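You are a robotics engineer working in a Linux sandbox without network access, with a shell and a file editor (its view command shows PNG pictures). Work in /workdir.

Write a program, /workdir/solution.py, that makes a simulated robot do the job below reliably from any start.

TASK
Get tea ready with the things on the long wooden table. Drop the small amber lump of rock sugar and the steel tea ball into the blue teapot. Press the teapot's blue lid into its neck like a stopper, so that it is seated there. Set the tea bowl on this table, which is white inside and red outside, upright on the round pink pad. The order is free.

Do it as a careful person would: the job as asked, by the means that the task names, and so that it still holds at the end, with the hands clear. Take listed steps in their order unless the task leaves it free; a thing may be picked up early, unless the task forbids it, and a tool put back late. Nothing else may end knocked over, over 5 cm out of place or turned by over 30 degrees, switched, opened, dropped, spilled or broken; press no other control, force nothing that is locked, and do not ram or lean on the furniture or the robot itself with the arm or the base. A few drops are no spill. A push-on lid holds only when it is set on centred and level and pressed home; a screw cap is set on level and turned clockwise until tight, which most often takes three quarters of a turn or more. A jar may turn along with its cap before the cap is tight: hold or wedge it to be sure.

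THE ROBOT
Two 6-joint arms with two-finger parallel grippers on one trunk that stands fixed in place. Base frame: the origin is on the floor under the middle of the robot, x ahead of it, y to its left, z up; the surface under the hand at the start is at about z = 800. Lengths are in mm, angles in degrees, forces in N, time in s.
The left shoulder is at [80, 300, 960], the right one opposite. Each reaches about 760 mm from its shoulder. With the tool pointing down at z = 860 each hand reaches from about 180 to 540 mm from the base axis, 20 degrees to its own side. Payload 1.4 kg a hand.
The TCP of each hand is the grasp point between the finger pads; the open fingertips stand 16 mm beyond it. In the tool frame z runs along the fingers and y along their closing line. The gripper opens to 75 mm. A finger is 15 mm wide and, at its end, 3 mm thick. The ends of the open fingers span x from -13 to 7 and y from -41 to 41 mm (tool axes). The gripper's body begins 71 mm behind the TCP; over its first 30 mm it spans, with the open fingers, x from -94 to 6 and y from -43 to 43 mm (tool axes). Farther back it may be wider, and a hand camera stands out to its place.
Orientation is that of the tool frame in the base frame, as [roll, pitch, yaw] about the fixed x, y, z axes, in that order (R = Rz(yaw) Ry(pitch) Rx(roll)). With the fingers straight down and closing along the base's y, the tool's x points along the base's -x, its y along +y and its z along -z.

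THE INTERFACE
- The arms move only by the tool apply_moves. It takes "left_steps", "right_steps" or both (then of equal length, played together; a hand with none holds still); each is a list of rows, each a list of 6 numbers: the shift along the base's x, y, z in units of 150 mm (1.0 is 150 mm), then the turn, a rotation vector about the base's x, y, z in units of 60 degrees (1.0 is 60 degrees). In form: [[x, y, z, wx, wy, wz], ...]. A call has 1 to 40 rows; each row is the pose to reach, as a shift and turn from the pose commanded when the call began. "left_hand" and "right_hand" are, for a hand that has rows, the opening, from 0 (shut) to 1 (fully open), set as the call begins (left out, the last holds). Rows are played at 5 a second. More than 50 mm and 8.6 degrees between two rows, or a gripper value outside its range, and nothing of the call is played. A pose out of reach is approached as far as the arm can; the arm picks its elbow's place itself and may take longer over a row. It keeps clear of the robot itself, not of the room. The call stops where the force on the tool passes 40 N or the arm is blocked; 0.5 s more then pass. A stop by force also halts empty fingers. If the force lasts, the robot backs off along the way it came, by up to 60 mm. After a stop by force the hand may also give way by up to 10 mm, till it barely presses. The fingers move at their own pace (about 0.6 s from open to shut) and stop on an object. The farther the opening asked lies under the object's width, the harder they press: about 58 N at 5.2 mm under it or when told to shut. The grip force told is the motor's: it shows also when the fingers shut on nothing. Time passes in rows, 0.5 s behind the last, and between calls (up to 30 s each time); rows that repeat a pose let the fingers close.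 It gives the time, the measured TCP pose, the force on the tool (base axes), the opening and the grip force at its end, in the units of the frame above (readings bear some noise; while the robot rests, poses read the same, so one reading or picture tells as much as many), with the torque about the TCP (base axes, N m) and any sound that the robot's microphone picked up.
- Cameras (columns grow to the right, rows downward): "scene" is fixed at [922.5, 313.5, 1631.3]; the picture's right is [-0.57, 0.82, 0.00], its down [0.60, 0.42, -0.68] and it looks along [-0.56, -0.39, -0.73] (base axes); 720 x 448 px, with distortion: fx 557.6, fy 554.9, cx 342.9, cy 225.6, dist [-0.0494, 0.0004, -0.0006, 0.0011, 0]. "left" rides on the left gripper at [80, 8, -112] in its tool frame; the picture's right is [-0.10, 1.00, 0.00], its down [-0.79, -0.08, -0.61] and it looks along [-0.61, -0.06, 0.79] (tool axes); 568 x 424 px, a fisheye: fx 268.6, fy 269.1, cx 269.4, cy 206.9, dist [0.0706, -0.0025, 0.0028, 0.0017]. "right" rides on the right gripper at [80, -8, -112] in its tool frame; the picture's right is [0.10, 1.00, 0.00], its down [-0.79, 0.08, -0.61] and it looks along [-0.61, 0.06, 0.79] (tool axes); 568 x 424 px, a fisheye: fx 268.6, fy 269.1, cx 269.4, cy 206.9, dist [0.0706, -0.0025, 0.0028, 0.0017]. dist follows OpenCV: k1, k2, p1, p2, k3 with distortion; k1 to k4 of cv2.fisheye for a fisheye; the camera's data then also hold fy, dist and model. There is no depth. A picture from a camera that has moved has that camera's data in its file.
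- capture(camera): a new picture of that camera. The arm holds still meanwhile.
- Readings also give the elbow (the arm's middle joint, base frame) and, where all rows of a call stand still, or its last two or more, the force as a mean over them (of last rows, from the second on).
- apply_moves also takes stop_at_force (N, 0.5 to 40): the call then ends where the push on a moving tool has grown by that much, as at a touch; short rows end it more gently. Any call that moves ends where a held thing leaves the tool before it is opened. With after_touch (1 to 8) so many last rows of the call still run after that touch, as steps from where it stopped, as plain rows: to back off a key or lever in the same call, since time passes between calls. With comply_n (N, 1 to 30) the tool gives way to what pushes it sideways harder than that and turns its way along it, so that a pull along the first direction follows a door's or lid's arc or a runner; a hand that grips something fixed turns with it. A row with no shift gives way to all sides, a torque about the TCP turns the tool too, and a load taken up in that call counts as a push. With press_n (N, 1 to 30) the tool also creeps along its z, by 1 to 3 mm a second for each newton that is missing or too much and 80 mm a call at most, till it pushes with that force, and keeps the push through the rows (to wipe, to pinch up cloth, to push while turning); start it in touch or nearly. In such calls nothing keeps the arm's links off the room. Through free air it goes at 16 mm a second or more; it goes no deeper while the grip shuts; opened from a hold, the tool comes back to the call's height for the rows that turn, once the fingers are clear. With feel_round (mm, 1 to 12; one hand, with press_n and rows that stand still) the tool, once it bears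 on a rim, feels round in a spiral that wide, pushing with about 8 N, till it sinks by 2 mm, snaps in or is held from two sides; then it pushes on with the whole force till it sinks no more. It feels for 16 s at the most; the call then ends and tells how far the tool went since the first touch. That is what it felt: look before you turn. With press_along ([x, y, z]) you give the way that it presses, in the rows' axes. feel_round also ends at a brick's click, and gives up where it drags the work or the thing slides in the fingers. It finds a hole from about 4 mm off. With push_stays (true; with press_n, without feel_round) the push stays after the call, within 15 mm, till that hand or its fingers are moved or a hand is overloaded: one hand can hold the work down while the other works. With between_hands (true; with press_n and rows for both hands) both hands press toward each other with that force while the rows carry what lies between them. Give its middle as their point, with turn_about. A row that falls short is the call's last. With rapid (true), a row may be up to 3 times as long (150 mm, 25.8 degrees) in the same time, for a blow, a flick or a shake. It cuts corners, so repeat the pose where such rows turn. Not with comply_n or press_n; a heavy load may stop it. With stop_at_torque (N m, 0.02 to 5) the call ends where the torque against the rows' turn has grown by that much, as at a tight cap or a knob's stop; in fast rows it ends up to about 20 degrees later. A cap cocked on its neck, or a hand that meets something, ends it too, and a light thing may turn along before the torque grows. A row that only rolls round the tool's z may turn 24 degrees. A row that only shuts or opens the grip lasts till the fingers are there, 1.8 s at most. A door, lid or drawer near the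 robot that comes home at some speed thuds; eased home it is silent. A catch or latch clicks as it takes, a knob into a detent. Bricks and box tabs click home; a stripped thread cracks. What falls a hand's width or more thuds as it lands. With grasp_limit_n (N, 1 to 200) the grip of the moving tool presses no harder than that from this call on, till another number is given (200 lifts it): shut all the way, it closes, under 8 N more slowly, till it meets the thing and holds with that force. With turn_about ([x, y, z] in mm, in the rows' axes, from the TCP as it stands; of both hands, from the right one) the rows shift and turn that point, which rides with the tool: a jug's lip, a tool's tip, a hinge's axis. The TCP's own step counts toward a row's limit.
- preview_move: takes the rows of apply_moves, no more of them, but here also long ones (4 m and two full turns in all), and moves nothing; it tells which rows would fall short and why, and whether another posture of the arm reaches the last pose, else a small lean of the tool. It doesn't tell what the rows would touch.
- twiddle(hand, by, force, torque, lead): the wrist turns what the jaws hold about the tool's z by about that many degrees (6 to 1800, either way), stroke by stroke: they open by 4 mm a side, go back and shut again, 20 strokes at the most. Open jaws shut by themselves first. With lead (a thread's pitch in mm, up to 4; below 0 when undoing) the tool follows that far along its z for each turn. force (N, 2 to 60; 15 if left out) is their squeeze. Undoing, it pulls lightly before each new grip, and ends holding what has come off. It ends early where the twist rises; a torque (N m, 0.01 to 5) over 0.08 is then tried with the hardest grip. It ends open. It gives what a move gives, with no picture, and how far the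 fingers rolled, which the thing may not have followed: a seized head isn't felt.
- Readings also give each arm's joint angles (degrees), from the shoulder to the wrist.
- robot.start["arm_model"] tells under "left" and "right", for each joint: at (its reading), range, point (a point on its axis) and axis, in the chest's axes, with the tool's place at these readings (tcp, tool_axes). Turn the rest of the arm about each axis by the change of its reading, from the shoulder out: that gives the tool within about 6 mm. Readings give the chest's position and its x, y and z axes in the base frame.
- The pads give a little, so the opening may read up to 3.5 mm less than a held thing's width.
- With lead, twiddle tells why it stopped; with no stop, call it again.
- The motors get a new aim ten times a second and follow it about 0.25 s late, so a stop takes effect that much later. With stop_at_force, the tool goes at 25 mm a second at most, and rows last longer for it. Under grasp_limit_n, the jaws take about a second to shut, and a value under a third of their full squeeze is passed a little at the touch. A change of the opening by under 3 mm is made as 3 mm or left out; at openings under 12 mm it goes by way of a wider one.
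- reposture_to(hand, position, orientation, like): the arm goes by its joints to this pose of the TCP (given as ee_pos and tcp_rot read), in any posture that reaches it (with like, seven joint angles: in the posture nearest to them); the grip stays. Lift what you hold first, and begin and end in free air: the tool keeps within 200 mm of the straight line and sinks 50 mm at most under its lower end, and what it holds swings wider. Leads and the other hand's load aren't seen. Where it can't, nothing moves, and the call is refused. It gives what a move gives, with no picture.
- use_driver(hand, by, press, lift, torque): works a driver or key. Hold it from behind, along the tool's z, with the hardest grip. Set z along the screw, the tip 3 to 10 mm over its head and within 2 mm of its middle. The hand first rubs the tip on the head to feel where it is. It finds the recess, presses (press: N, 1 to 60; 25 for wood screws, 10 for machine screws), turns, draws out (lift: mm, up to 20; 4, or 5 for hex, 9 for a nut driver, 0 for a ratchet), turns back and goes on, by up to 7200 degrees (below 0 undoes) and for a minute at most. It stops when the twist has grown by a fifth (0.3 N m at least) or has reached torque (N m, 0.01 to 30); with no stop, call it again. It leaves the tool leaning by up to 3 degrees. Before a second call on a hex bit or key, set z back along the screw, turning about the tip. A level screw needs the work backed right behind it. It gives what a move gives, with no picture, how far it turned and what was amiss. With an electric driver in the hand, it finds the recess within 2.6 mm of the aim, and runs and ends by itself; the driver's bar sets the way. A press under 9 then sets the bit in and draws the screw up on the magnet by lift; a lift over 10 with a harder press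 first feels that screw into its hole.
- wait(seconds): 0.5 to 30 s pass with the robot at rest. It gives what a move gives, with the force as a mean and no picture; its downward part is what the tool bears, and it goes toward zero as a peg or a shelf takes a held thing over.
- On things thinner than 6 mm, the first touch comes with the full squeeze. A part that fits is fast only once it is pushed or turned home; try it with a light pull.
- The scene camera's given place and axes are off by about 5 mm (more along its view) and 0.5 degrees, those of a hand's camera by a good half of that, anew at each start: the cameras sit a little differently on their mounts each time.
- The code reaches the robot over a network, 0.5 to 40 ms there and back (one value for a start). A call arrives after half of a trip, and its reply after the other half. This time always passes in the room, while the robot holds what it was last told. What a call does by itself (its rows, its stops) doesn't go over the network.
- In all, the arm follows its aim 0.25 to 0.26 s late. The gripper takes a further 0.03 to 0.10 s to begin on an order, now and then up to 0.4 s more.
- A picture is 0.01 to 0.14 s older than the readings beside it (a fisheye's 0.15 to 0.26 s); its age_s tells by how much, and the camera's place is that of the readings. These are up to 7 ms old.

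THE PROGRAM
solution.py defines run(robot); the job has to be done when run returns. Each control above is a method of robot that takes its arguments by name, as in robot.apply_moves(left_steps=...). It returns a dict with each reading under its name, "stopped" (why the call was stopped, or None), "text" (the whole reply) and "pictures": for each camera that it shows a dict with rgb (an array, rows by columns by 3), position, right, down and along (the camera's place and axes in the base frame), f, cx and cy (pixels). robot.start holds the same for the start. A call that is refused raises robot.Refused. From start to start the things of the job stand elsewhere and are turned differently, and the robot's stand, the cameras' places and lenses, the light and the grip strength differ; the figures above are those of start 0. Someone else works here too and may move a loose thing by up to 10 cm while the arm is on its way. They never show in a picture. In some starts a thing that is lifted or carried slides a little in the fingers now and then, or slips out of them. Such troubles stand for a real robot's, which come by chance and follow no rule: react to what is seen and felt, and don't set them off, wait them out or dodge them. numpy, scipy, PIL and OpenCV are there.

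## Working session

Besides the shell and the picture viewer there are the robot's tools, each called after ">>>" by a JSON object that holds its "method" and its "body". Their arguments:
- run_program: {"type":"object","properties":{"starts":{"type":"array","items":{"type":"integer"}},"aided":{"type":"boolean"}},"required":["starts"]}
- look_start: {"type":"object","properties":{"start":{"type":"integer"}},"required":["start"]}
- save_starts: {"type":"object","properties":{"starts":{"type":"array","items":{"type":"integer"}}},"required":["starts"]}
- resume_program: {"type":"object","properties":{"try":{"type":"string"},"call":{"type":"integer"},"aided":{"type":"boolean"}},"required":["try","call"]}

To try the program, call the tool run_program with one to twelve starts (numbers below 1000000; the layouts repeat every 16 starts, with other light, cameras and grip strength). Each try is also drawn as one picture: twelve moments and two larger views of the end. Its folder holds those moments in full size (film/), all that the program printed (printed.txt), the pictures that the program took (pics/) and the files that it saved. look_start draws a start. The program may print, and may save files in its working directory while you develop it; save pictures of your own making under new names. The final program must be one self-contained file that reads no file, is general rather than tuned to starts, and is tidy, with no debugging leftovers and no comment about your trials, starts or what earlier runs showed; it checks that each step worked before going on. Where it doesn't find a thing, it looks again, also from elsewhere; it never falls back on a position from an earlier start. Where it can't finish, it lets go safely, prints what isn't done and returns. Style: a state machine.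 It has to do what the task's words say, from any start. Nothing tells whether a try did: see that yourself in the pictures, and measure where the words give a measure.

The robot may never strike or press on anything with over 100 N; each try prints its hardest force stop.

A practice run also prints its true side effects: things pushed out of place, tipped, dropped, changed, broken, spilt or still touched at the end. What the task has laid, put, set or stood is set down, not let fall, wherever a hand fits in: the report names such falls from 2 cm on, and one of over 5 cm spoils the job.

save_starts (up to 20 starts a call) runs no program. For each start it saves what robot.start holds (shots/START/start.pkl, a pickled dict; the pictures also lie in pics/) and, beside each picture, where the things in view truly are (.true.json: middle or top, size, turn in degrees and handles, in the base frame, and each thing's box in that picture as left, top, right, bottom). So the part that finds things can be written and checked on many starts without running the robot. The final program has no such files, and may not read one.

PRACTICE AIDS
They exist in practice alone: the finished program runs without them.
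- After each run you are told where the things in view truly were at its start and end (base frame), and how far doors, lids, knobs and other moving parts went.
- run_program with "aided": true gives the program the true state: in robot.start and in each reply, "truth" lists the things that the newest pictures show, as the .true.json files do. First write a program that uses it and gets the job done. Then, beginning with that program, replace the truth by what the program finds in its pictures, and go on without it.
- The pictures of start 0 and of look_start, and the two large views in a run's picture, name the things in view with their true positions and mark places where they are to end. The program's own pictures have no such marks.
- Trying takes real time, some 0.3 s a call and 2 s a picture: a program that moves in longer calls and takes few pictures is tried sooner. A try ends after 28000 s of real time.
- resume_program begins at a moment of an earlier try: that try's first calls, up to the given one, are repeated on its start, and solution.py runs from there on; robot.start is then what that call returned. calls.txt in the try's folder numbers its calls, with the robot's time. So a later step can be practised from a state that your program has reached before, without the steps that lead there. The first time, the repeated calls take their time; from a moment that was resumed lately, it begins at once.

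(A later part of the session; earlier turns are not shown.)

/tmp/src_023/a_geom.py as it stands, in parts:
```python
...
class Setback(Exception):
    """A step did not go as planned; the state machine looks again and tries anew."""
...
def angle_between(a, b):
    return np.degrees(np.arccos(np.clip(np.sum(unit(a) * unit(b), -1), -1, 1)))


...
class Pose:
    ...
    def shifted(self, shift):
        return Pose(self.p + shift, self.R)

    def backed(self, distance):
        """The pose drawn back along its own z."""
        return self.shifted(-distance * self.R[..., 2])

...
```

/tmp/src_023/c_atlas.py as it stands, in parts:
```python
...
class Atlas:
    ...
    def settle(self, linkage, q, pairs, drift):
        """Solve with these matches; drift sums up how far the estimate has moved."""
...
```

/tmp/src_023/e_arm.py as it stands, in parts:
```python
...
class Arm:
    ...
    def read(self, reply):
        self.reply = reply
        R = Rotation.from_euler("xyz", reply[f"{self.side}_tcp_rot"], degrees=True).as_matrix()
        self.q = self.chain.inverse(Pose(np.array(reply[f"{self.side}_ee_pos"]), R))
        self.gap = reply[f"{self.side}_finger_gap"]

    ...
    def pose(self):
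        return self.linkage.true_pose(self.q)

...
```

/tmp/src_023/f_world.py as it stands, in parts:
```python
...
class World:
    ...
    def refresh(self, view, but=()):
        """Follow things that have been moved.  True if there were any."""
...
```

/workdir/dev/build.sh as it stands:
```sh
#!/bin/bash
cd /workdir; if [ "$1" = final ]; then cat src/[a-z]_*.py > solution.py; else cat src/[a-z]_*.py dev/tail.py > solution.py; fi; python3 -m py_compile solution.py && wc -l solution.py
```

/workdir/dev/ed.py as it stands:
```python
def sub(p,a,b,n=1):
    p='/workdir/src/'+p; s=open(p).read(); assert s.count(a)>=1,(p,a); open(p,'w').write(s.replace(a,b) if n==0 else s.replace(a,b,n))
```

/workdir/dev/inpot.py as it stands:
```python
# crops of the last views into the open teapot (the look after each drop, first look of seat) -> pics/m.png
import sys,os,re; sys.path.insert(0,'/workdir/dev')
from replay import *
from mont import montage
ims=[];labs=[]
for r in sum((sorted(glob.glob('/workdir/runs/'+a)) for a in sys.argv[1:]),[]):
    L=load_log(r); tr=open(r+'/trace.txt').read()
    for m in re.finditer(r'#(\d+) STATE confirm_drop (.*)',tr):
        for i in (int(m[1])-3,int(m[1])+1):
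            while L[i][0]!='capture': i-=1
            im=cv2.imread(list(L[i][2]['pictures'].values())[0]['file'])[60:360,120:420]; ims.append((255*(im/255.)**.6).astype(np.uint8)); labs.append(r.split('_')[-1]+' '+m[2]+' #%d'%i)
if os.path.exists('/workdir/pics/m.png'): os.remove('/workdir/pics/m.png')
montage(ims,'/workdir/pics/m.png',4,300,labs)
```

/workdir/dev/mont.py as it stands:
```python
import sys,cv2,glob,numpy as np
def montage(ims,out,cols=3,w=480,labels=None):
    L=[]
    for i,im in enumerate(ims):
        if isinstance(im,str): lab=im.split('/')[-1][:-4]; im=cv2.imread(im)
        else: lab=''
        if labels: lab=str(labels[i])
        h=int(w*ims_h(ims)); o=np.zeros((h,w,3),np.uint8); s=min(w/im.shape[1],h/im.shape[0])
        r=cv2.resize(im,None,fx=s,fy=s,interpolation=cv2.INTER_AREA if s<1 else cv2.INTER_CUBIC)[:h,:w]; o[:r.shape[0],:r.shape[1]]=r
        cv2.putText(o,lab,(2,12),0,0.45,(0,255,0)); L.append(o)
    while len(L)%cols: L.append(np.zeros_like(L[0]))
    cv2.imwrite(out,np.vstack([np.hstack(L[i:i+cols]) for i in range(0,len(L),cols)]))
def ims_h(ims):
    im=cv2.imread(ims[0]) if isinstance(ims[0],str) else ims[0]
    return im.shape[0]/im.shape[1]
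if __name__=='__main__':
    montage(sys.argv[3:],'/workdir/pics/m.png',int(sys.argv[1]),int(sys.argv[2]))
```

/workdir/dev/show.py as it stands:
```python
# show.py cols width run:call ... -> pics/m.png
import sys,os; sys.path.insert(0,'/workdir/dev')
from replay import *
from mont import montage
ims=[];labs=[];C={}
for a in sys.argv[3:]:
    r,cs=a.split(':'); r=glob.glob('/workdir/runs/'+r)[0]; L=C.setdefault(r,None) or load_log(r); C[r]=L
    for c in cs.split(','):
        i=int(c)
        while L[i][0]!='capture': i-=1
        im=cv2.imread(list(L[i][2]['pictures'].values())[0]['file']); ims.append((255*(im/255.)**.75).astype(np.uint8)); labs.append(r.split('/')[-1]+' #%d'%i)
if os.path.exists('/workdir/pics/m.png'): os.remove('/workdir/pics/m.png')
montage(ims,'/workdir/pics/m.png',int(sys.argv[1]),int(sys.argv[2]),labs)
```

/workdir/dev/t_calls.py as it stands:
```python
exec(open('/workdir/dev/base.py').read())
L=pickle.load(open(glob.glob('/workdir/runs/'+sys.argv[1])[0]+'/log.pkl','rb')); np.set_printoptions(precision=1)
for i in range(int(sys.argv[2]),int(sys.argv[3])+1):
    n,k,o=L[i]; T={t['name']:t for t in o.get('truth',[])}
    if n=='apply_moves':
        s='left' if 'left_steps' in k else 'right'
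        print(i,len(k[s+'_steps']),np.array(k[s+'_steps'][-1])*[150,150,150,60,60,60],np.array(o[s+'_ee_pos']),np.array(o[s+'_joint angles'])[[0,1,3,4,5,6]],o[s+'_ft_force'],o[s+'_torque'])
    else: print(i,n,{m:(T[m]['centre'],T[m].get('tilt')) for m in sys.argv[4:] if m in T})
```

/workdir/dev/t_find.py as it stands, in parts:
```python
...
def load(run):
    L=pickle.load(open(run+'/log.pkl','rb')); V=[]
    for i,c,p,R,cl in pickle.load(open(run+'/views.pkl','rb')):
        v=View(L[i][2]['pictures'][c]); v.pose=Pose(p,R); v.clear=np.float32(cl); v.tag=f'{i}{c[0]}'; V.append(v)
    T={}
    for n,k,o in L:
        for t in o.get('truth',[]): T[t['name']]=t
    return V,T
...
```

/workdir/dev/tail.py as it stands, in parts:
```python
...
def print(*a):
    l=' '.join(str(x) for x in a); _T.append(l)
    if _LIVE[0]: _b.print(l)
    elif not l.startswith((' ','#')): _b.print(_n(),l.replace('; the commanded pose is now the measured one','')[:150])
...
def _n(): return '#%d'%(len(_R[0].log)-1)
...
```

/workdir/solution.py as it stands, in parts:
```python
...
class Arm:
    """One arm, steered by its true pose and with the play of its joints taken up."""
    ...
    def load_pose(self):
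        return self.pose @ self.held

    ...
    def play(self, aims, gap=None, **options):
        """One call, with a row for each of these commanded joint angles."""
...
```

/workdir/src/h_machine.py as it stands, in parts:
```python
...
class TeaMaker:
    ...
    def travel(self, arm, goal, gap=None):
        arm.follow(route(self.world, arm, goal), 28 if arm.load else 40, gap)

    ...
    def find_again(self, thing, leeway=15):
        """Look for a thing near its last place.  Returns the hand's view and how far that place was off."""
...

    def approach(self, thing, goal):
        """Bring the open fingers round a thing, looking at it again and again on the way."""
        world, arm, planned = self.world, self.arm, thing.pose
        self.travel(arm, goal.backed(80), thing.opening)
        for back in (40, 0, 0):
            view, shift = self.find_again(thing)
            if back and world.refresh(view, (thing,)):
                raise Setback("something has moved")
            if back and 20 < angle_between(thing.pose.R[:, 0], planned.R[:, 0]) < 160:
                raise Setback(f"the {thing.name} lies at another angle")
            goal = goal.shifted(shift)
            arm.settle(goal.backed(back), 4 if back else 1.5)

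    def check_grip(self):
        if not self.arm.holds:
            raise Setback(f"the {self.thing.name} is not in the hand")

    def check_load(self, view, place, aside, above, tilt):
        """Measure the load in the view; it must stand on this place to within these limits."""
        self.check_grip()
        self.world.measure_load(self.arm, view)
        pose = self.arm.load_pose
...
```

```bash
cd /workdir && cat > /tmp/e3.py <<'E'
exec(open('/workdir/dev/ed.py').read())
old=open('/workdir/src/h_machine.py').read()
a=old.index('    def approach'); b=old.index('    def check_grip')
sub('h_machine.py',old[a:b],'''    def approach(self, thing, goal):
        """Bring the open fingers round a thing, looking at it again and again on the way.

        In the last look the fingers hide part of it, so that one only checks that it is still there.
        """
        world, arm, planned = self.world, self.arm, thing.pose
        self.travel(arm, goal.backed(80), thing.opening)
        view, shift = self.find_again(thing)
        if world.refresh(view, (thing,)):
            raise Setback("something has moved")
        if 20 < angle_between(thing.pose.R[:, 0], planned.R[:, 0]) < 160:
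            raise Setback(f"the {thing.name} lies at another angle")
        arm.settle(goal.shifted(shift).backed(40), 4)
        self.find_again(thing)
        seen, goal = thing.pose, goal.shifted(thing.pose.p - planned.p)
        arm.settle(goal)
        self.find_again(thing)
        thing.pose = seen
        arm.settle(goal)

''')
E
python3 /tmp/e3.py && dev/build.sh
```

```text
1648 solution.py
```

>>> {"method": "run_program", "body": {"starts": [46,47,48,49,50,51]}}

```text
start 46: the program ran to its end; ended at 224 s after 130 calls; force stops 0; side effects: none; picture: runs/028_start46/film.png
truly, at the start (base frame, mm): rock sugar lump middle [631.0, 336.0, 808.0], turned -141.0 degrees; teapot middle [481.0, 79.0, 858.0], turned -88.0 degrees; filled tea ball middle [330.0, 190.0, 832.0], turned -114.0 degrees; teapot lid middle [465.0, -172.0, 827.0], turned -143.0 degrees; tea bowl middle [315.0, 53.0, 827.0], turned -3.0 degrees; quilted pot pad middle [740.0, 85.0, 807.0]
truly, at the end (base frame, mm): teapot middle [482.0, 81.0, 858.0], turned -90.0 degrees; teapot lid middle [484.0, 83.0, 931.0], turned -128.0 degrees; tea bowl middle [723.0, 87.0, 842.0], turned 12.0 degrees; quilted pot pad middle [740.0, 85.0, 807.0]
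#70 Setback: the right arm has stopped: stopped in row 18 (right hand): the held thing left the tool
#130 END calls 131 cpu 36 MB 337

start 47: the program ran to its end; ended at 214 s after 124 calls; force stops 0; side effects: none; picture: runs/028_start47/film.png
truly, at the start (base frame, mm): rock sugar lump middle [358.0, 361.0, 808.0], turned -19.0 degrees; teapot middle [420.0, 122.0, 858.0], turned 90.0 degrees; filled tea ball middle [465.0, 361.0, 832.0], turned 49.0 degrees; teapot lid middle [442.0, -137.0, 827.0], turned -80.0 degrees; tea bowl middle [278.0, 140.0, 827.0], turned 179.0 degrees; quilted pot pad middle [690.0, 35.0, 807.0]
truly, at the end (base frame, mm): teapot middle [420.0, 122.0, 858.0], turned 90.0 degrees; teapot lid middle [421.0, 118.0, 931.0], turned -51.0 degrees; tea bowl middle [689.0, 29.0, 843.0], turned -125.0 degrees; quilted pot pad middle [690.0, 35.0, 807.0]
#62 Setback: the lid has moved
#124 END calls 125 cpu 38 MB 376

start 48: the program ran to its end; ended at 213 s after 123 calls; force stops 0; side effects: none; picture: runs/028_start48/film.png
truly, at the start (base frame, mm): rock sugar lump middle [497.0, 245.0, 808.0], turned -77.0 degrees; teapot middle [492.0, 55.0, 858.0], turned -89.0 degrees; filled tea ball middle [381.0, 189.0, 832.0], turned 103.0 degrees; teapot lid middle [406.0, -188.0, 827.0], turned 71.0 degrees; tea bowl middle [327.0, 73.0, 827.0], turned 141.0 degrees; quilted pot pad middle [740.0, -115.0, 807.0]
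truly, at the end (base frame, mm): teapot middle [492.0, 55.0, 858.0], turned -89.0 degrees; teapot lid middle [495.0, 58.0, 931.0], turned 101.0 degrees; tea bowl middle [733.0, -110.0, 842.0], turned 79.0 degrees; quilted pot pad middle [740.0, -115.0, 807.0]
#123 END calls 124 cpu 35 MB 370

start 49: the program ran to its end; ended at 211 s after 123 calls; force stops 0; side effects: none; picture: runs/028_start49/film.png
truly, at the start (base frame, mm): rock sugar lump middle [526.0, 119.0, 808.0], turned -22.0 degrees; teapot middle [470.0, -130.0, 858.0], turned 90.0 degrees; filled tea ball middle [427.0, 188.0, 832.0], turned 170.0 degrees; teapot lid middle [489.0, -327.0, 827.0], turned 50.0 degrees; tea bowl middle [337.0, -71.0, 827.0], turned -90.0 degrees; quilted pot pad middle [740.0, -115.0, 807.0]
truly, at the end (base frame, mm): teapot middle [470.0, -130.0, 858.0], turned 90.0 degrees; teapot lid middle [470.0, -133.0, 931.0], turned 75.0 degrees; tea bowl middle [725.0, -118.0, 842.0], turned -93.0 degrees; quilted pot pad middle [740.0, -115.0, 807.0]
#66 Setback: the lid has moved
#123 END calls 124 cpu 36 MB 380

start 50: the program ran to its end; ended at 198 s after 112 calls; force stops 0; side effects: none; picture: runs/028_start50/film.png
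truly, at the start (base frame, mm): rock sugar lump middle [438.0, 73.0, 808.0], turned 68.0 degrees; teapot middle [466.0, -118.0, 858.0], turned -96.0 degrees; filled tea ball middle [292.0, 78.0, 832.0], turned 172.0 degrees; teapot lid middle [571.0, -446.0, 827.0], turned -96.0 degrees; tea bowl middle [318.0, -95.0, 827.0], turned 86.0 degrees; quilted pot pad middle [740.0, -215.0, 807.0]
truly, at the end (base frame, mm): teapot middle [466.0, -117.0, 858.0], turned -96.0 degrees; teapot lid middle [467.0, -114.0, 931.0], turned -56.0 degrees; tea bowl middle [731.0, -219.0, 842.0], turned 34.0 degrees; quilted pot pad middle [740.0, -215.0, 807.0]
#112 END calls 113 cpu 34 MB 339

start 51: the program ran to its end; ended at 204 s after 120 calls; force stops 0; side effects: none; picture: runs/028_start51/film.png
truly, at the start (base frame, mm): rock sugar lump middle [587.0, 213.0, 808.0], turned 61.0 degrees; teapot middle [446.0, 46.0, 858.0], turned 89.0 degrees; filled tea ball middle [477.0, 294.0, 832.0], turned -102.0 degrees; teapot lid middle [451.0, -220.0, 827.0], turned -122.0 degrees; tea bowl middle [290.0, 90.0, 827.0], turned 90.0 degrees; quilted pot pad middle [690.0, -15.0, 807.0]
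truly, at the end (base frame, mm): teapot middle [446.0, 46.0, 858.0], turned 89.0 degrees; filled tea ball middle [479.0, 23.0, 835.0], turned -139.0 degrees; teapot lid middle [447.0, 41.0, 931.0], turned -92.0 degrees; tea bowl middle [680.0, -22.0, 842.0], turned 40.0 degrees; quilted pot pad middle [690.0, -15.0, 807.0]
#120 END calls 121 cpu 32 MB 334
```

```bash
cd /workdir && sed -n '/#69 STATE\|#68 STATE/,/STATE press/p' runs/028_start46/trace.txt | cut -c1-190 | head -30; for r in 028_start47 028_start49 027_start45 023_start32; do grep -B3 "has moved" runs/$r/trace.txt | cut -c1-170; done; python3 dev/show.py 3 480 028_start46:69,74,76 028_start47:13,62 028_start49:66
```

```text
#68 STATE carry lid
   #69 load None [ 1.2 -0.4  1.2  0.1 -1.7 -0.1] at [ 469.1 -170.6  835.9] tilt 1.8 fits 0.89 0.81 0.76 0.69 0.23
#69 STATE seat lid
  #70 !! stopped in row 18 (right hand): the held thing left the tool; the commanded pose is now the measured one ['heard: thud']
Setback: the right arm has stopped: stopped in row 18 (right hand): the held thing left the tool; the commanded pose is now the measured one
#70 STATE recover lid
   #71 grip right 30 -> 30.0 0.1 [ 456.7   58.5 1013.6] lean 36
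#72 STATE choose lid
   #74 covered False
   #74 locate lid 1 True [411.2  26.5 800.1]  (0.64 0.68 0.4) (0.60 0.32 0.6 @393,219)
#74 STATE fetch lid
   #76 locate lid 1 True [407.4  27.1 799.7] [-3.8  0.6 -0.4] (K 0.59 0.5) (0.71 0.56 0.5)
   #77 settled [-2.7 -0.6 -2.4  0.1  0.  -0.2]
   #78 locate lid 1 True [407.2  27.  800.2] [-0.2 -0.1  0.5] (K 0.75 0.5) (0.71 0.54 0.5)
   #84 locate lid 1 True [406.9  27.7 799.9] [-0.3  0.7 -0.2] (K 0.65 0.4) (0.71 0.65 0.4)
   #86 grip left 0 -> 20.8 54.7 [404.1  25.5 844.8] lean 28
#87 STATE carry lid
   #88 load None [-0.5  0.6 -1.5 -0.5 -1.9  0.2] at [397.7  25.5 828. ] tilt 2.2 fits 0.57 0.56 0.55 0.22 0.21
#88 STATE seat lid
   #90 locate teapot 1 True [484.2  86.5 800.1] [3.4 2.5 0. ] (K 0.59 1.4) (0.57 0.48 0.5 @529,60)
   #90 load None [-0.7 -0.2  1.5  0.4  0.   0.1] at [461.1  95.5 971.6] tilt 0.5 fits 0.76 0.80 0.77 0.28 0.27
   #93 locate teapot 1 True [482.4  86.7 799.4] [-1.8  0.3 -0.7] (K 0.55 1.2) (0.63 0.34 0.5 @528,61)
   #93 load None [-0.3 -0.1  0.3  0.3 -0.6  0. ] at [481.5  90.  933.6] tilt 0.7 fits 0.71 0.86 0.75 0.24 0.23
   #96 locate teapot 1 True [482.4  86.7 799.7] [ 0.  -0.   0.3] (K 0.56 0.9) (0.56 0.32 0.5 @529,52)
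   #96 load None [ 0.   0.  -0.   0.1 -0.1  0. ] at [481.2  88.4 917.5] tilt 0.3 fits 0.78 0.82 0.69 0.29 0.28
   #99 locate teapot 1 True [482.5  86.7 799.8] [0.1 0.  0.1] (K 0.56 0.9) (0.56 0.29 0.6 @532,47) (0.44 0.53 0.9)
   #99 load None [-0.2  0.1  0.3 -0.2  0.3  0.1] at [485.3  84.3 905.2] tilt 0.8 fits 0.71 0.73 0.63 0.36 0.21
#99 STATE press lid
   #61 look 264 [ 1.4  1.9 -2.4  0.6 -0.3  0.1]
   #61 locate lid 1 True [435.9 -35.4 800.6] [ -7.5 100.8  -0.5] (K 0.00 1.0 @443,-136) (0.63 0.76 0.6)
   #62 locate lid 2 True [435.1 -35.1 801.3] [ -8.2 101.1   0.2] (K 0.00 1.9 @443,-136) (0.73 0.87 1.6)
Setback: the lid has moved
   #63 locate lid 1 True [ 492.5 -326.1  800.9] [0.7 0.2 0.2] (K 0.72 1.0) (0.78 0.65 1.0)
   #65 locate lid 1 True [ 441.1 -342.3  799.6] [-51.4 -16.2  -1.3] (K 0.02 1.0 @493,-325) (0.79 0.85 0.8)
   #66 locate lid 2 True [ 440.3 -342.6  800.8] [-52.2 -16.5  -0.1] (K 0.00 2.0 @490,-325) (0.83 0.81 1.7)
Setback: the lid has moved
#64 STATE fetch lid
   #66 locate lid 1 True [ 576. -401.  801.] [56.9  7.9 -0.1] (K 0.00 1.0 @519,-408) (0.75 0.53 1.0)
   #67 locate lid 2 True [ 575.7 -400.8  801.1] [56.6  8.   0. ] (K 0.00 2.0 @516,-407) (0.75 0.67 2.0)
Setback: the lid has moved
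   #63 look 431 [-0.   2.3 -4.3  0.8 -0.2 -0.2]
   #63 locate lid 1 True [ 438.5 -136.7  800.6] [36.8 50.2 -0.1] (K 0.02 1.0 @399,-188) (0.78 0.43 1.0)
   #64 locate lid 2 True [ 438.4 -136.3  800.9] [36.7 50.7  0.2] (K 0.03 2.0 @405,-182) (0.83 0.35 2.0)
Setback: the lid has moved
```

View /workdir/pics/m.png

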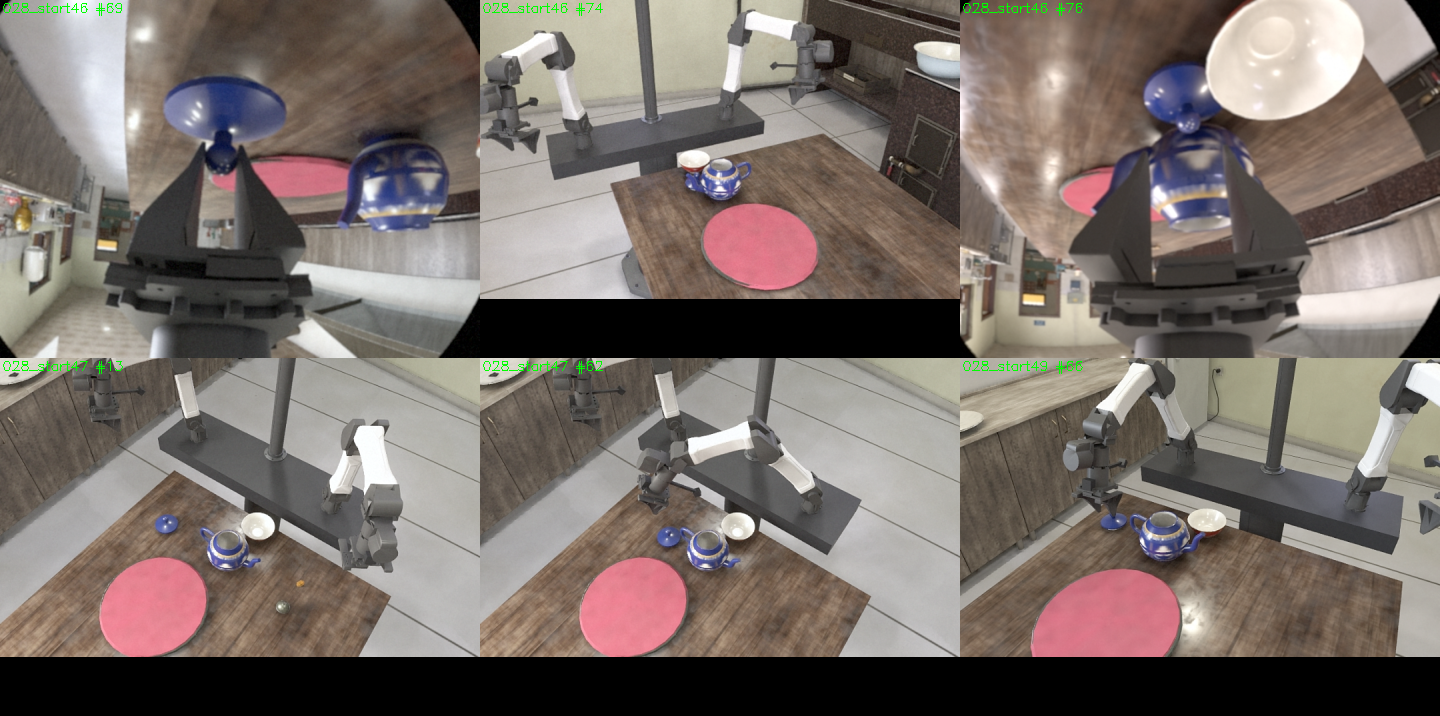

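>>> {"method": "run_program", "body": {"starts": [52,53,54,55,56,57]}}

```text
start 52: the program ran to its end; ended at 249 s after 147 calls; force stops 0; side effects: none; picture: runs/029_start52/film.png
truly, at the start (base frame, mm): rock sugar lump middle [656.0, 36.0, 808.0], turned 118.0 degrees; teapot middle [520.0, -254.0, 858.0], turned 90.0 degrees; filled tea ball middle [424.0, -67.0, 832.0], turned 21.0 degrees; teapot lid middle [416.0, -463.0, 827.0], turned -119.0 degrees; tea bowl middle [390.0, -258.0, 827.0], turned 90.0 degrees; quilted pot pad middle [790.0, -265.0, 807.0]
truly, at the end (base frame, mm): rock sugar lump middle [497.0, -247.0, 815.0], turned -44.0 degrees; teapot middle [521.0, -254.0, 858.0], turned 90.0 degrees; teapot lid middle [521.0, -257.0, 931.0], turned -89.0 degrees; tea bowl middle [751.0, -268.0, 842.0], turned 103.0 degrees; quilted pot pad middle [790.0, -265.0, 807.0]
#147 END calls 148 cpu 40 MB 364

start 53: the program ran to its end; ended at 211 s after 125 calls; force stops 0; side effects: none; picture: runs/029_start53/film.png
truly, at the start (base frame, mm): rock sugar lump middle [477.0, 270.0, 808.0], turned -93.0 degrees; teapot middle [420.0, 29.0, 858.0], turned 90.0 degrees; filled tea ball middle [399.0, 262.0, 832.0], turned 36.0 degrees; teapot lid middle [445.0, -259.0, 827.0], turned 44.0 degrees; tea bowl middle [269.0, -73.0, 827.0], turned 171.0 degrees; quilted pot pad middle [690.0, -65.0, 807.0]
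truly, at the end (base frame, mm): teapot middle [420.0, 29.0, 858.0], turned 90.0 degrees; filled tea ball middle [454.0, 11.0, 836.0], turned 27.0 degrees; teapot lid middle [419.0, 26.0, 931.0], turned 78.0 degrees; tea bowl middle [678.0, -65.0, 842.0], turned 102.0 degrees; quilted pot pad middle [690.0, -65.0, 807.0]
#103 Setback: the tea bowl has moved
#125 END calls 126 cpu 36 MB 331

start 54: the program ran to its end; ended at 219 s after 135 calls; force stops 0; side effects: none; picture: runs/029_start54/film.png
truly, at the start (base frame, mm): rock sugar lump middle [595.0, 346.0, 808.0], turned -85.0 degrees; teapot middle [435.0, 153.0, 858.0], turned 96.0 degrees; filled tea ball middle [478.0, 320.0, 832.0], turned -176.0 degrees; teapot lid middle [400.0, -214.0, 827.0], turned 36.0 degrees; tea bowl middle [290.0, 125.0, 827.0], turned 90.0 degrees; quilted pot pad middle [690.0, 35.0, 807.0]
truly, at the end (base frame, mm): teapot middle [435.0, 153.0, 858.0], turned 96.0 degrees; teapot lid middle [437.0, 147.0, 931.0], turned 66.0 degrees; tea bowl middle [692.0, 31.0, 843.0], turned 142.0 degrees; quilted pot pad middle [690.0, 35.0, 807.0]
#17 Setback: the tea ball has moved
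#135 END calls 136 cpu 39 MB 366

start 55: the program ran to its end; ended at 209 s after 121 calls; force stops 0; side effects: none; picture: runs/029_start55/film.png
truly, at the start (base frame, mm): rock sugar lump middle [382.0, 350.0, 808.0], turned 149.0 degrees; teapot middle [420.0, 193.0, 858.0], turned 90.0 degrees; filled tea ball middle [367.0, 425.0, 832.0], turned -147.0 degrees; teapot lid middle [437.0, -163.0, 827.0], turned 58.0 degrees; tea bowl middle [276.0, 150.0, 827.0], turned 2.0 degrees; quilted pot pad middle [690.0, 35.0, 807.0]
truly, at the end (base frame, mm): teapot middle [420.0, 192.0, 858.0], turned 90.0 degrees; teapot lid middle [421.0, 188.0, 931.0], turned 93.0 degrees; tea bowl middle [676.0, 41.0, 842.0], turned 52.0 degrees; quilted pot pad middle [690.0, 35.0, 807.0]
#121 END calls 122 cpu 36 MB 354

start 56: the program ran to its end; ended at 204 s after 119 calls; force stops 0; side effects: none; picture: runs/029_start56/film.png
truly, at the start (base frame, mm): rock sugar lump middle [559.0, 279.0, 808.0], turned -59.0 degrees; teapot middle [470.0, 75.0, 858.0], turned 90.0 degrees; filled tea ball middle [453.0, 267.0, 832.0], turned 100.0 degrees; teapot lid middle [446.0, -112.0, 827.0], turned 163.0 degrees; tea bowl middle [328.0, 91.0, 827.0], turned 100.0 degrees; quilted pot pad middle [740.0, 85.0, 807.0]
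truly, at the end (base frame, mm): teapot middle [471.0, 74.0, 858.0], turned 90.0 degrees; teapot lid middle [473.0, 70.0, 931.0], turned 163.0 degrees; tea bowl middle [723.0, 88.0, 842.0], turned 104.0 degrees; quilted pot pad middle [740.0, 85.0, 807.0]
#119 END calls 120 cpu 36 MB 349

start 57: the program ran to its end; ended at 212 s after 133 calls; force stops 0; side effects: none; picture: runs/029_start57/film.png
truly, at the start (base frame, mm): rock sugar lump middle [476.0, 378.0, 808.0], turned 57.0 degrees; teapot middle [420.0, 69.0, 858.0], turned 90.0 degrees; filled tea ball middle [276.0, 220.0, 832.0], turned -25.0 degrees; teapot lid middle [490.0, -155.0, 827.0], turned 136.0 degrees; tea bowl middle [280.0, 99.0, 827.0], turned 89.0 degrees; quilted pot pad middle [690.0, 135.0, 807.0]
truly, at the end (base frame, mm): teapot middle [420.0, 69.0, 858.0], turned 90.0 degrees; teapot lid middle [422.0, 66.0, 931.0], turned 161.0 degrees; tea bowl middle [673.0, 142.0, 842.0], turned 157.0 degrees; quilted pot pad middle [690.0, 135.0, 807.0]
#85 Setback: the lid does not sit right
#133 END calls 134 cpu 39 MB 336
```

```bash
cd /workdir && sed -n '/STATE carry lid/,/STATE press/p' runs/029_start57/trace.txt | cut -c1-170; python3 dev/t_calls.py 029_start57 74 87 | cut -c1-170
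```

```text
#66 STATE carry lid
   #67 load None [-0.3  0.2  0.3 -0.4 -1.6  0.3] at [ 496.8 -159.5  831.6] tilt 1.7 fits 0.79 0.88 0.83 0.22 0.21
#67 STATE seat lid
   #69 locate teapot 1 True [430.1  60.5 800.5] [-0.2 -3.5 -0.4] (K 0.69 1.4) (0.52 0.41 0.5 @466,100)
   #69 load None [-0.1  0.1 -0.   0.  -0.2  0.3] at [413.   41.4 971.7] tilt 1.0 fits 0.73 0.83 0.60 0.23 0.33
   #75 locate teapot 1 True [429.9  60.1 800.6] [-0.2 -0.4  0.1] (K 0.57 1.3) (0.58 0.35 0.5 @468,98) (0.45 0.58 1.3)
   #75 load None [-1.5 -0.2  2.7  0.  -1.6 -0.1] at [430.4  61.4 931.9] tilt 1.8 fits 0.54 0.60 0.71 0.33 0.21
   #78 locate teapot 1 True [429.8  60.  800.8] [-0.1 -0.   0.3] (K 0.51 0.9) (0.56 0.31 0.4 @465,105) (0.46 0.26 1.0)
   #78 load None [ 1.1  0.1 -1.8  0.   1.2 -0. ] at [426.7  57.9 921.6] tilt 1.0 fits 0.69 0.67 0.27 0.35 0.27
   #85 locate teapot 1 True [429.8  59.9 800.7] [ 0.  -0.1 -0.1] (K 0.52 0.9) (0.56 0.54 0.4 @479,101)
   #85 load None [ 0.3 -0.1 -0.1  0.3  0.7 -0.2] at [429.8  56.8 916.9] tilt 0.9 fits 0.75 0.65 0.48 0.30 0.31
Setback: the lid does not sit right
#85 STATE recover lid
#86 STATE carry lid
   #87 load None [ 1.   0.  -1.8 -0.3  1.   0.2] at [426.7  56.3 917.8] tilt 2.7 fits 0.71 0.79 0.67 0.27 0.31
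#87 STATE seat lid
   #89 locate teapot 1 True [430.1  59.7 800.6] [ 0.3 -0.2 -0.1] (K 0.52 1.1) (0.55 0.33 0.4 @469,104) (0.49 0.52 1.1)
   #89 load None [-0.4 -0.1  1.   0.1 -0.4  0. ] at [410.9  40.1 956.6] tilt 1.4 fits 0.69 0.75 0.69 0.32 0.21
   #92 locate teapot 1 True [429.9  59.6 800.9] [-0.1 -0.1  0.3] (K 0.60 1.2) (0.52 0.35 0.5 @468,99)
   #92 load None [-0.3  0.1  0.6 -0.1 -0.5  0. ] at [429.2  58.8 933.1] tilt 0.7 fits 0.73 0.63 0.25 0.45 0.23
   #94 locate teapot 1 True [429.8  59.5 800.8] [-0.1 -0.  -0.1] (K 0.52 0.9) (0.56 0.31 0.4 @468,105)
   #94 load None [ 1.1 -0.  -1.8  0.1  1.2  0. ] at [426.8  56.7 921.3] tilt 1.2 fits 0.75 0.79 0.79 0.40 0.25
   #101 locate teapot 1 True [429.9  59.4 800.9] [ 0.1 -0.1  0.1] (K 0.52 0.9) (0.56 0.29 0.6 @483,103) (0.45 0.50 0.9)
   #101 load None [-0.8  0.8 -1.2  0.9  3.9 -0.3] at [430.   61.  908.9] tilt 3.2 fits 0.60 0.60 0.37 0.27 0.28
#101 STATE press lid
74 2 [-0.2  0.1  2.3  0.  -0.2  0.3] [415.7  63.9 983.9] [45.1 41.4 48.5 63.2 89.4  5. ] [4.0, 4.5, 1.1] [-0.06, -0.01, -0.01]
75 capture {}
76 3 [ -1.1  -2.7 -17.8  -1.8   1.8  -0. ] [412.6  62.3 972.3] [45.2 42.  49.8 63.1 89.5  5. ] [-8.5, -8.4, -5.3] [0.09, -0.01, 0.04]
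77 2 [ 2.3 -0.7 -0.2  0.1  0.1 -0.1] [414.5  62.1 971.5] [45.  42.4 49.3 63.2 89.4  4.8] [-4.1, -5.1, -2.6] [0.02, 0.0, -0.05]
78 capture {}
79 2 [ 0.5 -0.6  5.7  1.5 -1.5 -0. ] [416.4  62.5 966.1] [44.8 40.9 53.3 59.6 89.2  4.8] [4.7, 6.2, 1.5] [0.01, -0.01, -0.03]
80 2 [-0.9  0.2  3.7 -0.1 -0.3  0.1] [416.3  62.5 966.2] [44.8 40.9 53.3 59.7 89.2  4.8] [0.4, 0.2, -2.6] [0.08, -0.07, 0.01]
81 2 [-1.  -0.1  2.6 -0.1 -0.2  0.1] [414.7  61.3 969.8] [45.  40.8 52.7 60.6 89.7  4.8] [0.7, 0.2, -1.0] [0.06, 0.0, 0.04]
82 7 [ -0.3  -0.4 -20.2  -0.    0.4   0. ] [415.   60.  967.4] [44.9 38.8 56.9 57.1 89.6  4.6] [3.4, 5.7, 3.8] [-0.15, 0.05, -0.08]
83 6 [ -0.    1.8 -14.4  -0.5   0.9  -0.1] [415.5  60.7 966.4] [44.9 38.5 57.7 56.3 89.6  4.6] [1.1, 2.6, 6.7] [-0.27, 0.11, -0.04]
84 6 [ -0.5   1.  -11.8  -0.7   1.   -0. ] [415.1  61.9 965.6] [45.  38.7 57.5 56.3 89.6  4.7] [-3.8, -3.2, 6.2] [-0.34, 0.09, -0.02]
85 capture {}
86 4 [ 0.7  0.4 31.1  0.3 -0.4  0. ] [415.5  63.  966.7] [44.9 42.3 50.6 61.9 89.1  4.6] [-4.4, -3.8, -3.0] [0.0, -0.06, 0.0]
87 capture {}
```

>>> {"method": "run_program", "body": {"starts": [58,59,60,61,62,63]}}

```text
start 58: the program ran to its end; ended at 202 s after 114 calls; force stops 0; side effects: none; picture: runs/030_start58/film.png
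truly, at the start (base frame, mm): rock sugar lump middle [577.0, 429.0, 808.0], turned -85.0 degrees; teapot middle [436.0, 133.0, 858.0], turned 93.0 degrees; filled tea ball middle [435.0, 441.0, 832.0], turned -58.0 degrees; teapot lid middle [427.0, -192.0, 827.0], turned -131.0 degrees; tea bowl middle [272.0, 82.0, 827.0], turned -1.0 degrees; quilted pot pad middle [690.0, -15.0, 807.0]
truly, at the end (base frame, mm): teapot middle [436.0, 132.0, 858.0], turned 93.0 degrees; teapot lid middle [438.0, 128.0, 931.0], turned -100.0 degrees; tea bowl middle [682.0, -21.0, 842.0], turned -60.0 degrees; quilted pot pad middle [690.0, -15.0, 807.0]
#114 END calls 115 cpu 32 MB 366

start 59: the program ran to its end; ended at 220 s after 126 calls; force stops 0; side effects: none; picture: runs/030_start59/film.png
truly, at the start (base frame, mm): rock sugar lump middle [411.0, 401.0, 808.0], turned 82.0 degrees; teapot middle [420.0, 95.0, 858.0], turned 90.0 degrees; filled tea ball middle [407.0, 293.0, 832.0], turned -11.0 degrees; teapot lid middle [455.0, -95.0, 827.0], turned 0.0 degrees; tea bowl middle [267.0, 78.0, 827.0], turned 80.0 degrees; quilted pot pad middle [690.0, -15.0, 807.0]
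truly, at the end (base frame, mm): teapot middle [420.0, 95.0, 858.0], turned 90.0 degrees; teapot lid middle [423.0, 91.0, 931.0], turned 0.0 degrees; tea bowl middle [657.0, -27.0, 842.0], turned 19.0 degrees; quilted pot pad middle [690.0, -15.0, 807.0]
#89 Setback: the tea bowl has moved
#114 Setback: the tea bowl does not sit right
#126 END calls 127 cpu 38 MB 372

start 60: the program ran to its end; ended at 192 s after 111 calls; force stops 0; side effects: none; picture: runs/030_start60/film.png
truly, at the start (base frame, mm): rock sugar lump middle [529.0, 464.0, 808.0], turned 42.0 degrees; teapot middle [520.0, 187.0, 858.0], turned 90.0 degrees; filled tea ball middle [496.0, 347.0, 832.0], turned -109.0 degrees; teapot lid middle [415.0, 12.0, 827.0], turned 178.0 degrees; tea bowl middle [390.0, 183.0, 827.0], turned 90.0 degrees; quilted pot pad middle [790.0, 235.0, 807.0]
truly, at the end (base frame, mm): teapot middle [520.0, 186.0, 858.0], turned 90.0 degrees; teapot lid middle [522.0, 184.0, 931.0], turned -157.0 degrees; tea bowl middle [746.0, 237.0, 842.0], turned 88.0 degrees; quilted pot pad middle [790.0, 235.0, 807.0]
#111 END calls 112 cpu 34 MB 349

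start 61: the program ran to its end; ended at 201 s after 117 calls; force stops 0; side effects: none; picture: runs/030_start61/film.png
truly, at the start (base frame, mm): rock sugar lump middle [508.0, 69.0, 808.0], turned -145.0 degrees; teapot middle [482.0, -121.0, 858.0], turned 87.0 degrees; filled tea ball middle [350.0, -33.0, 832.0], turned 117.0 degrees; teapot lid middle [517.0, -410.0, 827.0], turned 29.0 degrees; tea bowl middle [318.0, -164.0, 827.0], turned -78.0 degrees; quilted pot pad middle [740.0, -115.0, 807.0]
truly, at the end (base frame, mm): teapot middle [483.0, -122.0, 858.0], turned 87.0 degrees; teapot lid middle [485.0, -125.0, 931.0], turned 64.0 degrees; tea bowl middle [722.0, -112.0, 842.0], turned -85.0 degrees; quilted pot pad middle [740.0, -115.0, 807.0]
#117 END calls 118 cpu 34 MB 356

start 62: the program ran to its end; ended at 206 s after 130 calls; force stops 0; side effects: none; picture: runs/030_start62/film.png
truly, at the start (base frame, mm): rock sugar lump middle [631.0, 336.0, 808.0], turned -141.0 degrees; teapot middle [481.0, 79.0, 858.0], turned -88.0 degrees; filled tea ball middle [330.0, 190.0, 832.0], turned -114.0 degrees; teapot lid middle [465.0, -172.0, 827.0], turned -143.0 degrees; tea bowl middle [315.0, 53.0, 827.0], turned -3.0 degrees; quilted pot pad middle [740.0, 85.0, 807.0]
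truly, at the end (base frame, mm): teapot middle [481.0, 79.0, 858.0], turned -88.0 degrees; teapot lid middle [481.0, 81.0, 931.0], turned -118.0 degrees; tea bowl middle [715.0, 83.0, 842.0], turned 16.0 degrees; quilted pot pad middle [740.0, 85.0, 807.0]
#130 END calls 131 cpu 31 MB 346

start 63: the program ran to its end; ended at 195 s after 113 calls; force stops 0; side effects: none; picture: runs/030_start63/film.png
truly, at the start (base frame, mm): rock sugar lump middle [358.0, 361.0, 808.0], turned -19.0 degrees; teapot middle [420.0, 122.0, 858.0], turned 90.0 degrees; filled tea ball middle [465.0, 361.0, 832.0], turned 49.0 degrees; teapot lid middle [442.0, -137.0, 827.0], turned -80.0 degrees; tea bowl middle [278.0, 140.0, 827.0], turned 179.0 degrees; quilted pot pad middle [690.0, 35.0, 807.0]
truly, at the end (base frame, mm): teapot middle [420.0, 122.0, 858.0], turned 90.0 degrees; teapot lid middle [422.0, 116.0, 931.0], turned -61.0 degrees; tea bowl middle [698.0, 32.0, 842.0], turned -106.0 degrees; quilted pot pad middle [690.0, 35.0, 807.0]
#113 END calls 114 cpu 33 MB 353
```

```bash
cd /workdir; sed -n '/#10[0-9] STATE carry tea bowl\|#9[0-9] STATE carry tea bowl/,$p' runs/030_start59/trace.txt | cut -c1-170; python3 dev/t_calls.py 030_start59 106 116 | cut -c1-170; cat > dev/inject.py <<'E'

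# ---- dev only: lose the load part way through the first carry of chosen things ----
_rng=np.random.default_rng(int(abs(__import__('os').getpid())))
_todo={'tea ball':1,'sugar':1,'lid':1,'tea bowl':1}
_follow=Arm.follow
def _lossy(self,path,stride,gap=None):
    if self.load and stride==28 and _todo.get(self.load.name) and len(path)>6:
        _todo[self.load.name]-=1; n=int(len(path)*_rng.uniform(.15,.95))+1
        _follow(self,path[:max(n,2)],stride,gap); print(_n(),'INJECT',self.load.name,'at',self.load_pose.p)
        self.play([self.aim]*3,self.gap+9); self.play([self.aim]*6,0)
        raise Setback('injected loss')
    _follow(self,path,stride,gap)
Arm.follow=_lossy
E
cat src/[a-z]_*.py dev/tail.py dev/inject.py > solution.py
```

```text
#104 STATE carry tea bowl
   #105 load None [-2.5 -1.4  2.2 -1.6  1.3  2. ] at [279.7 122.2 832.9] tilt 3.3 fits 0.90 0.95 0.34 0.64 0.32
#105 STATE set_down tea bowl
   #107 look 34 [-1.6  0.1 -2.5 -0.1  0.3 -0.1]
   #107 locate pad 1 True [684.6  -5.6 800.6] [-3.1  5.   1.8] (K 0.65 0.4) (0.68 0.65 0.4) (0.47 0.72 0.4) (0.41 0.58 0.4 @700,-4)
   #107 load None [-0.3  0.7  1.2 -0.1 -0.1  0. ] at [675.5 -15.6 845.2] tilt 1.0 fits 0.90 0.39 0.44 0.39 0.17
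   #112 settled [ 0.2  0.2  2.8  0.1 -0.3  0.1]
   #114 look 40 [-0.3 -0.2 -0.5 -0.1 -0.1 -0.2]
   #114 load None [-3.   1.2 -3.5 -1.7 -3.6 -0.2] at [682.3 -14.4 823. ] tilt 5.0 fits 0.78 0.71 0.66 0.33 0.07
Setback: the tea bowl does not sit right
#114 STATE recover tea bowl
#115 STATE carry tea bowl
   #116 load None [-0.6 -0.1 -1.1 -0.2 -0.9 -0.2] at [679.9 -15.7 836.9] tilt 4.9 fits 0.80 0.51 0.39 0.37 0.23
#116 STATE set_down tea bowl
   #118 locate pad 1 True [684.7  -4.5 800.5] [ 0.1  1.1 -0.2] (K 0.63 0.5) (0.68 0.73 0.4) (0.47 0.62 0.4)
   #118 load None [ 3.5 -1.4  4.6  2.   4.4  0.3] at [660.6 -16.  848.8] tilt 4.3 fits 0.95 0.29 0.28 0.43 0.33
   #121 load None [-0.2  0.4  0.5 -0.  -0.1 -0. ] at [657.4 -17.3 819.1] tilt 0.6 fits 0.95 0.57 0.32 0.45 0.14
   #122 grip right 32 -> 32.0 0.1 [636.9 -63.2 867. ] lean 46
   #124 locate tea bowl 1 True [655.8 -18.4 817.3] [-1.5 -1.1 -1.8] (K 0.60 1.0) (0.82 0.63 1.0)
#124 STATE choose tea bowl
END calls 127 cpu 38 MB 372
106 37 [ 350.4 -154.    10.1   -2.6   -2.4  -50.8] [662.8 -71.6 889.6] [ 21.4  63.7  36.4  38.5 102.5  42.4] [2.8, 1.6, -0.1] [-0.02, 0.07, 0.03]
107 capture {}
108 4 [  3.3   0.6 -22.6   0.6  -0.3  -0. ] [668.  -70.7 879.2] [ 21.2  63.2  40.7  33.2 102.4  42.5] [5.1, 3.4, 1.2] [-0.1, 0.1, 0.02]
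109 2 [ -1.5  -0.5 -10.4  -0.    1.    0. ] [665.1 -72.1 863.6] [ 21.2  63.8  42.2  32.2 102.3  42.8] [-0.6, 1.1, 0.0] [-0.14, 0.04, 0.01]
110 2 [ 1.3  0.7  5.7  0.1 -0.3  0.4] [666.2 -71.8 865.4] [ 21.1  64.4  40.7  33.2 101.9  42.8] [-7.2, -2.4, -1.9] [-0.07, 0.0, -0.02]
111 2 [ 1.   1.8 10.5  0.2 -0.9  0.2] [666.6 -71.1 867.2] [ 21.1  64.3  40.6  33.1 102.   42.7] [-2.2, -1.3, -2.3] [0.0, -0.06, 0.0]
112 2 [-0.3  0.1  2.   0.1 -0.1  0.1] [666.5 -71.1 867.7] [ 21.1  64.3  40.4  33.3 101.9  42.7] [2.4, 0.9, -3.0] [0.0, -0.02, -0.05]
113 5 [  0.1   0.4 -11.6  -0.   -0.3  -0. ] [668.9 -70.1 861.5] [ 21.2  63.6  43.8  29.3 101.9  42.3] [4.6, 0.9, -0.4] [-0.01, -0.01, 0.0]
114 capture {}
115 4 [ 1.7  0.7 29.5  0.2 -0.6 -0. ] [666.9 -70.6 875.8] [ 21.2  64.   39.5  34.2 101.9  42.3] [1.1, -0.3, -3.2] [-0.04, -0.01, 0.01]
116 capture {}
```

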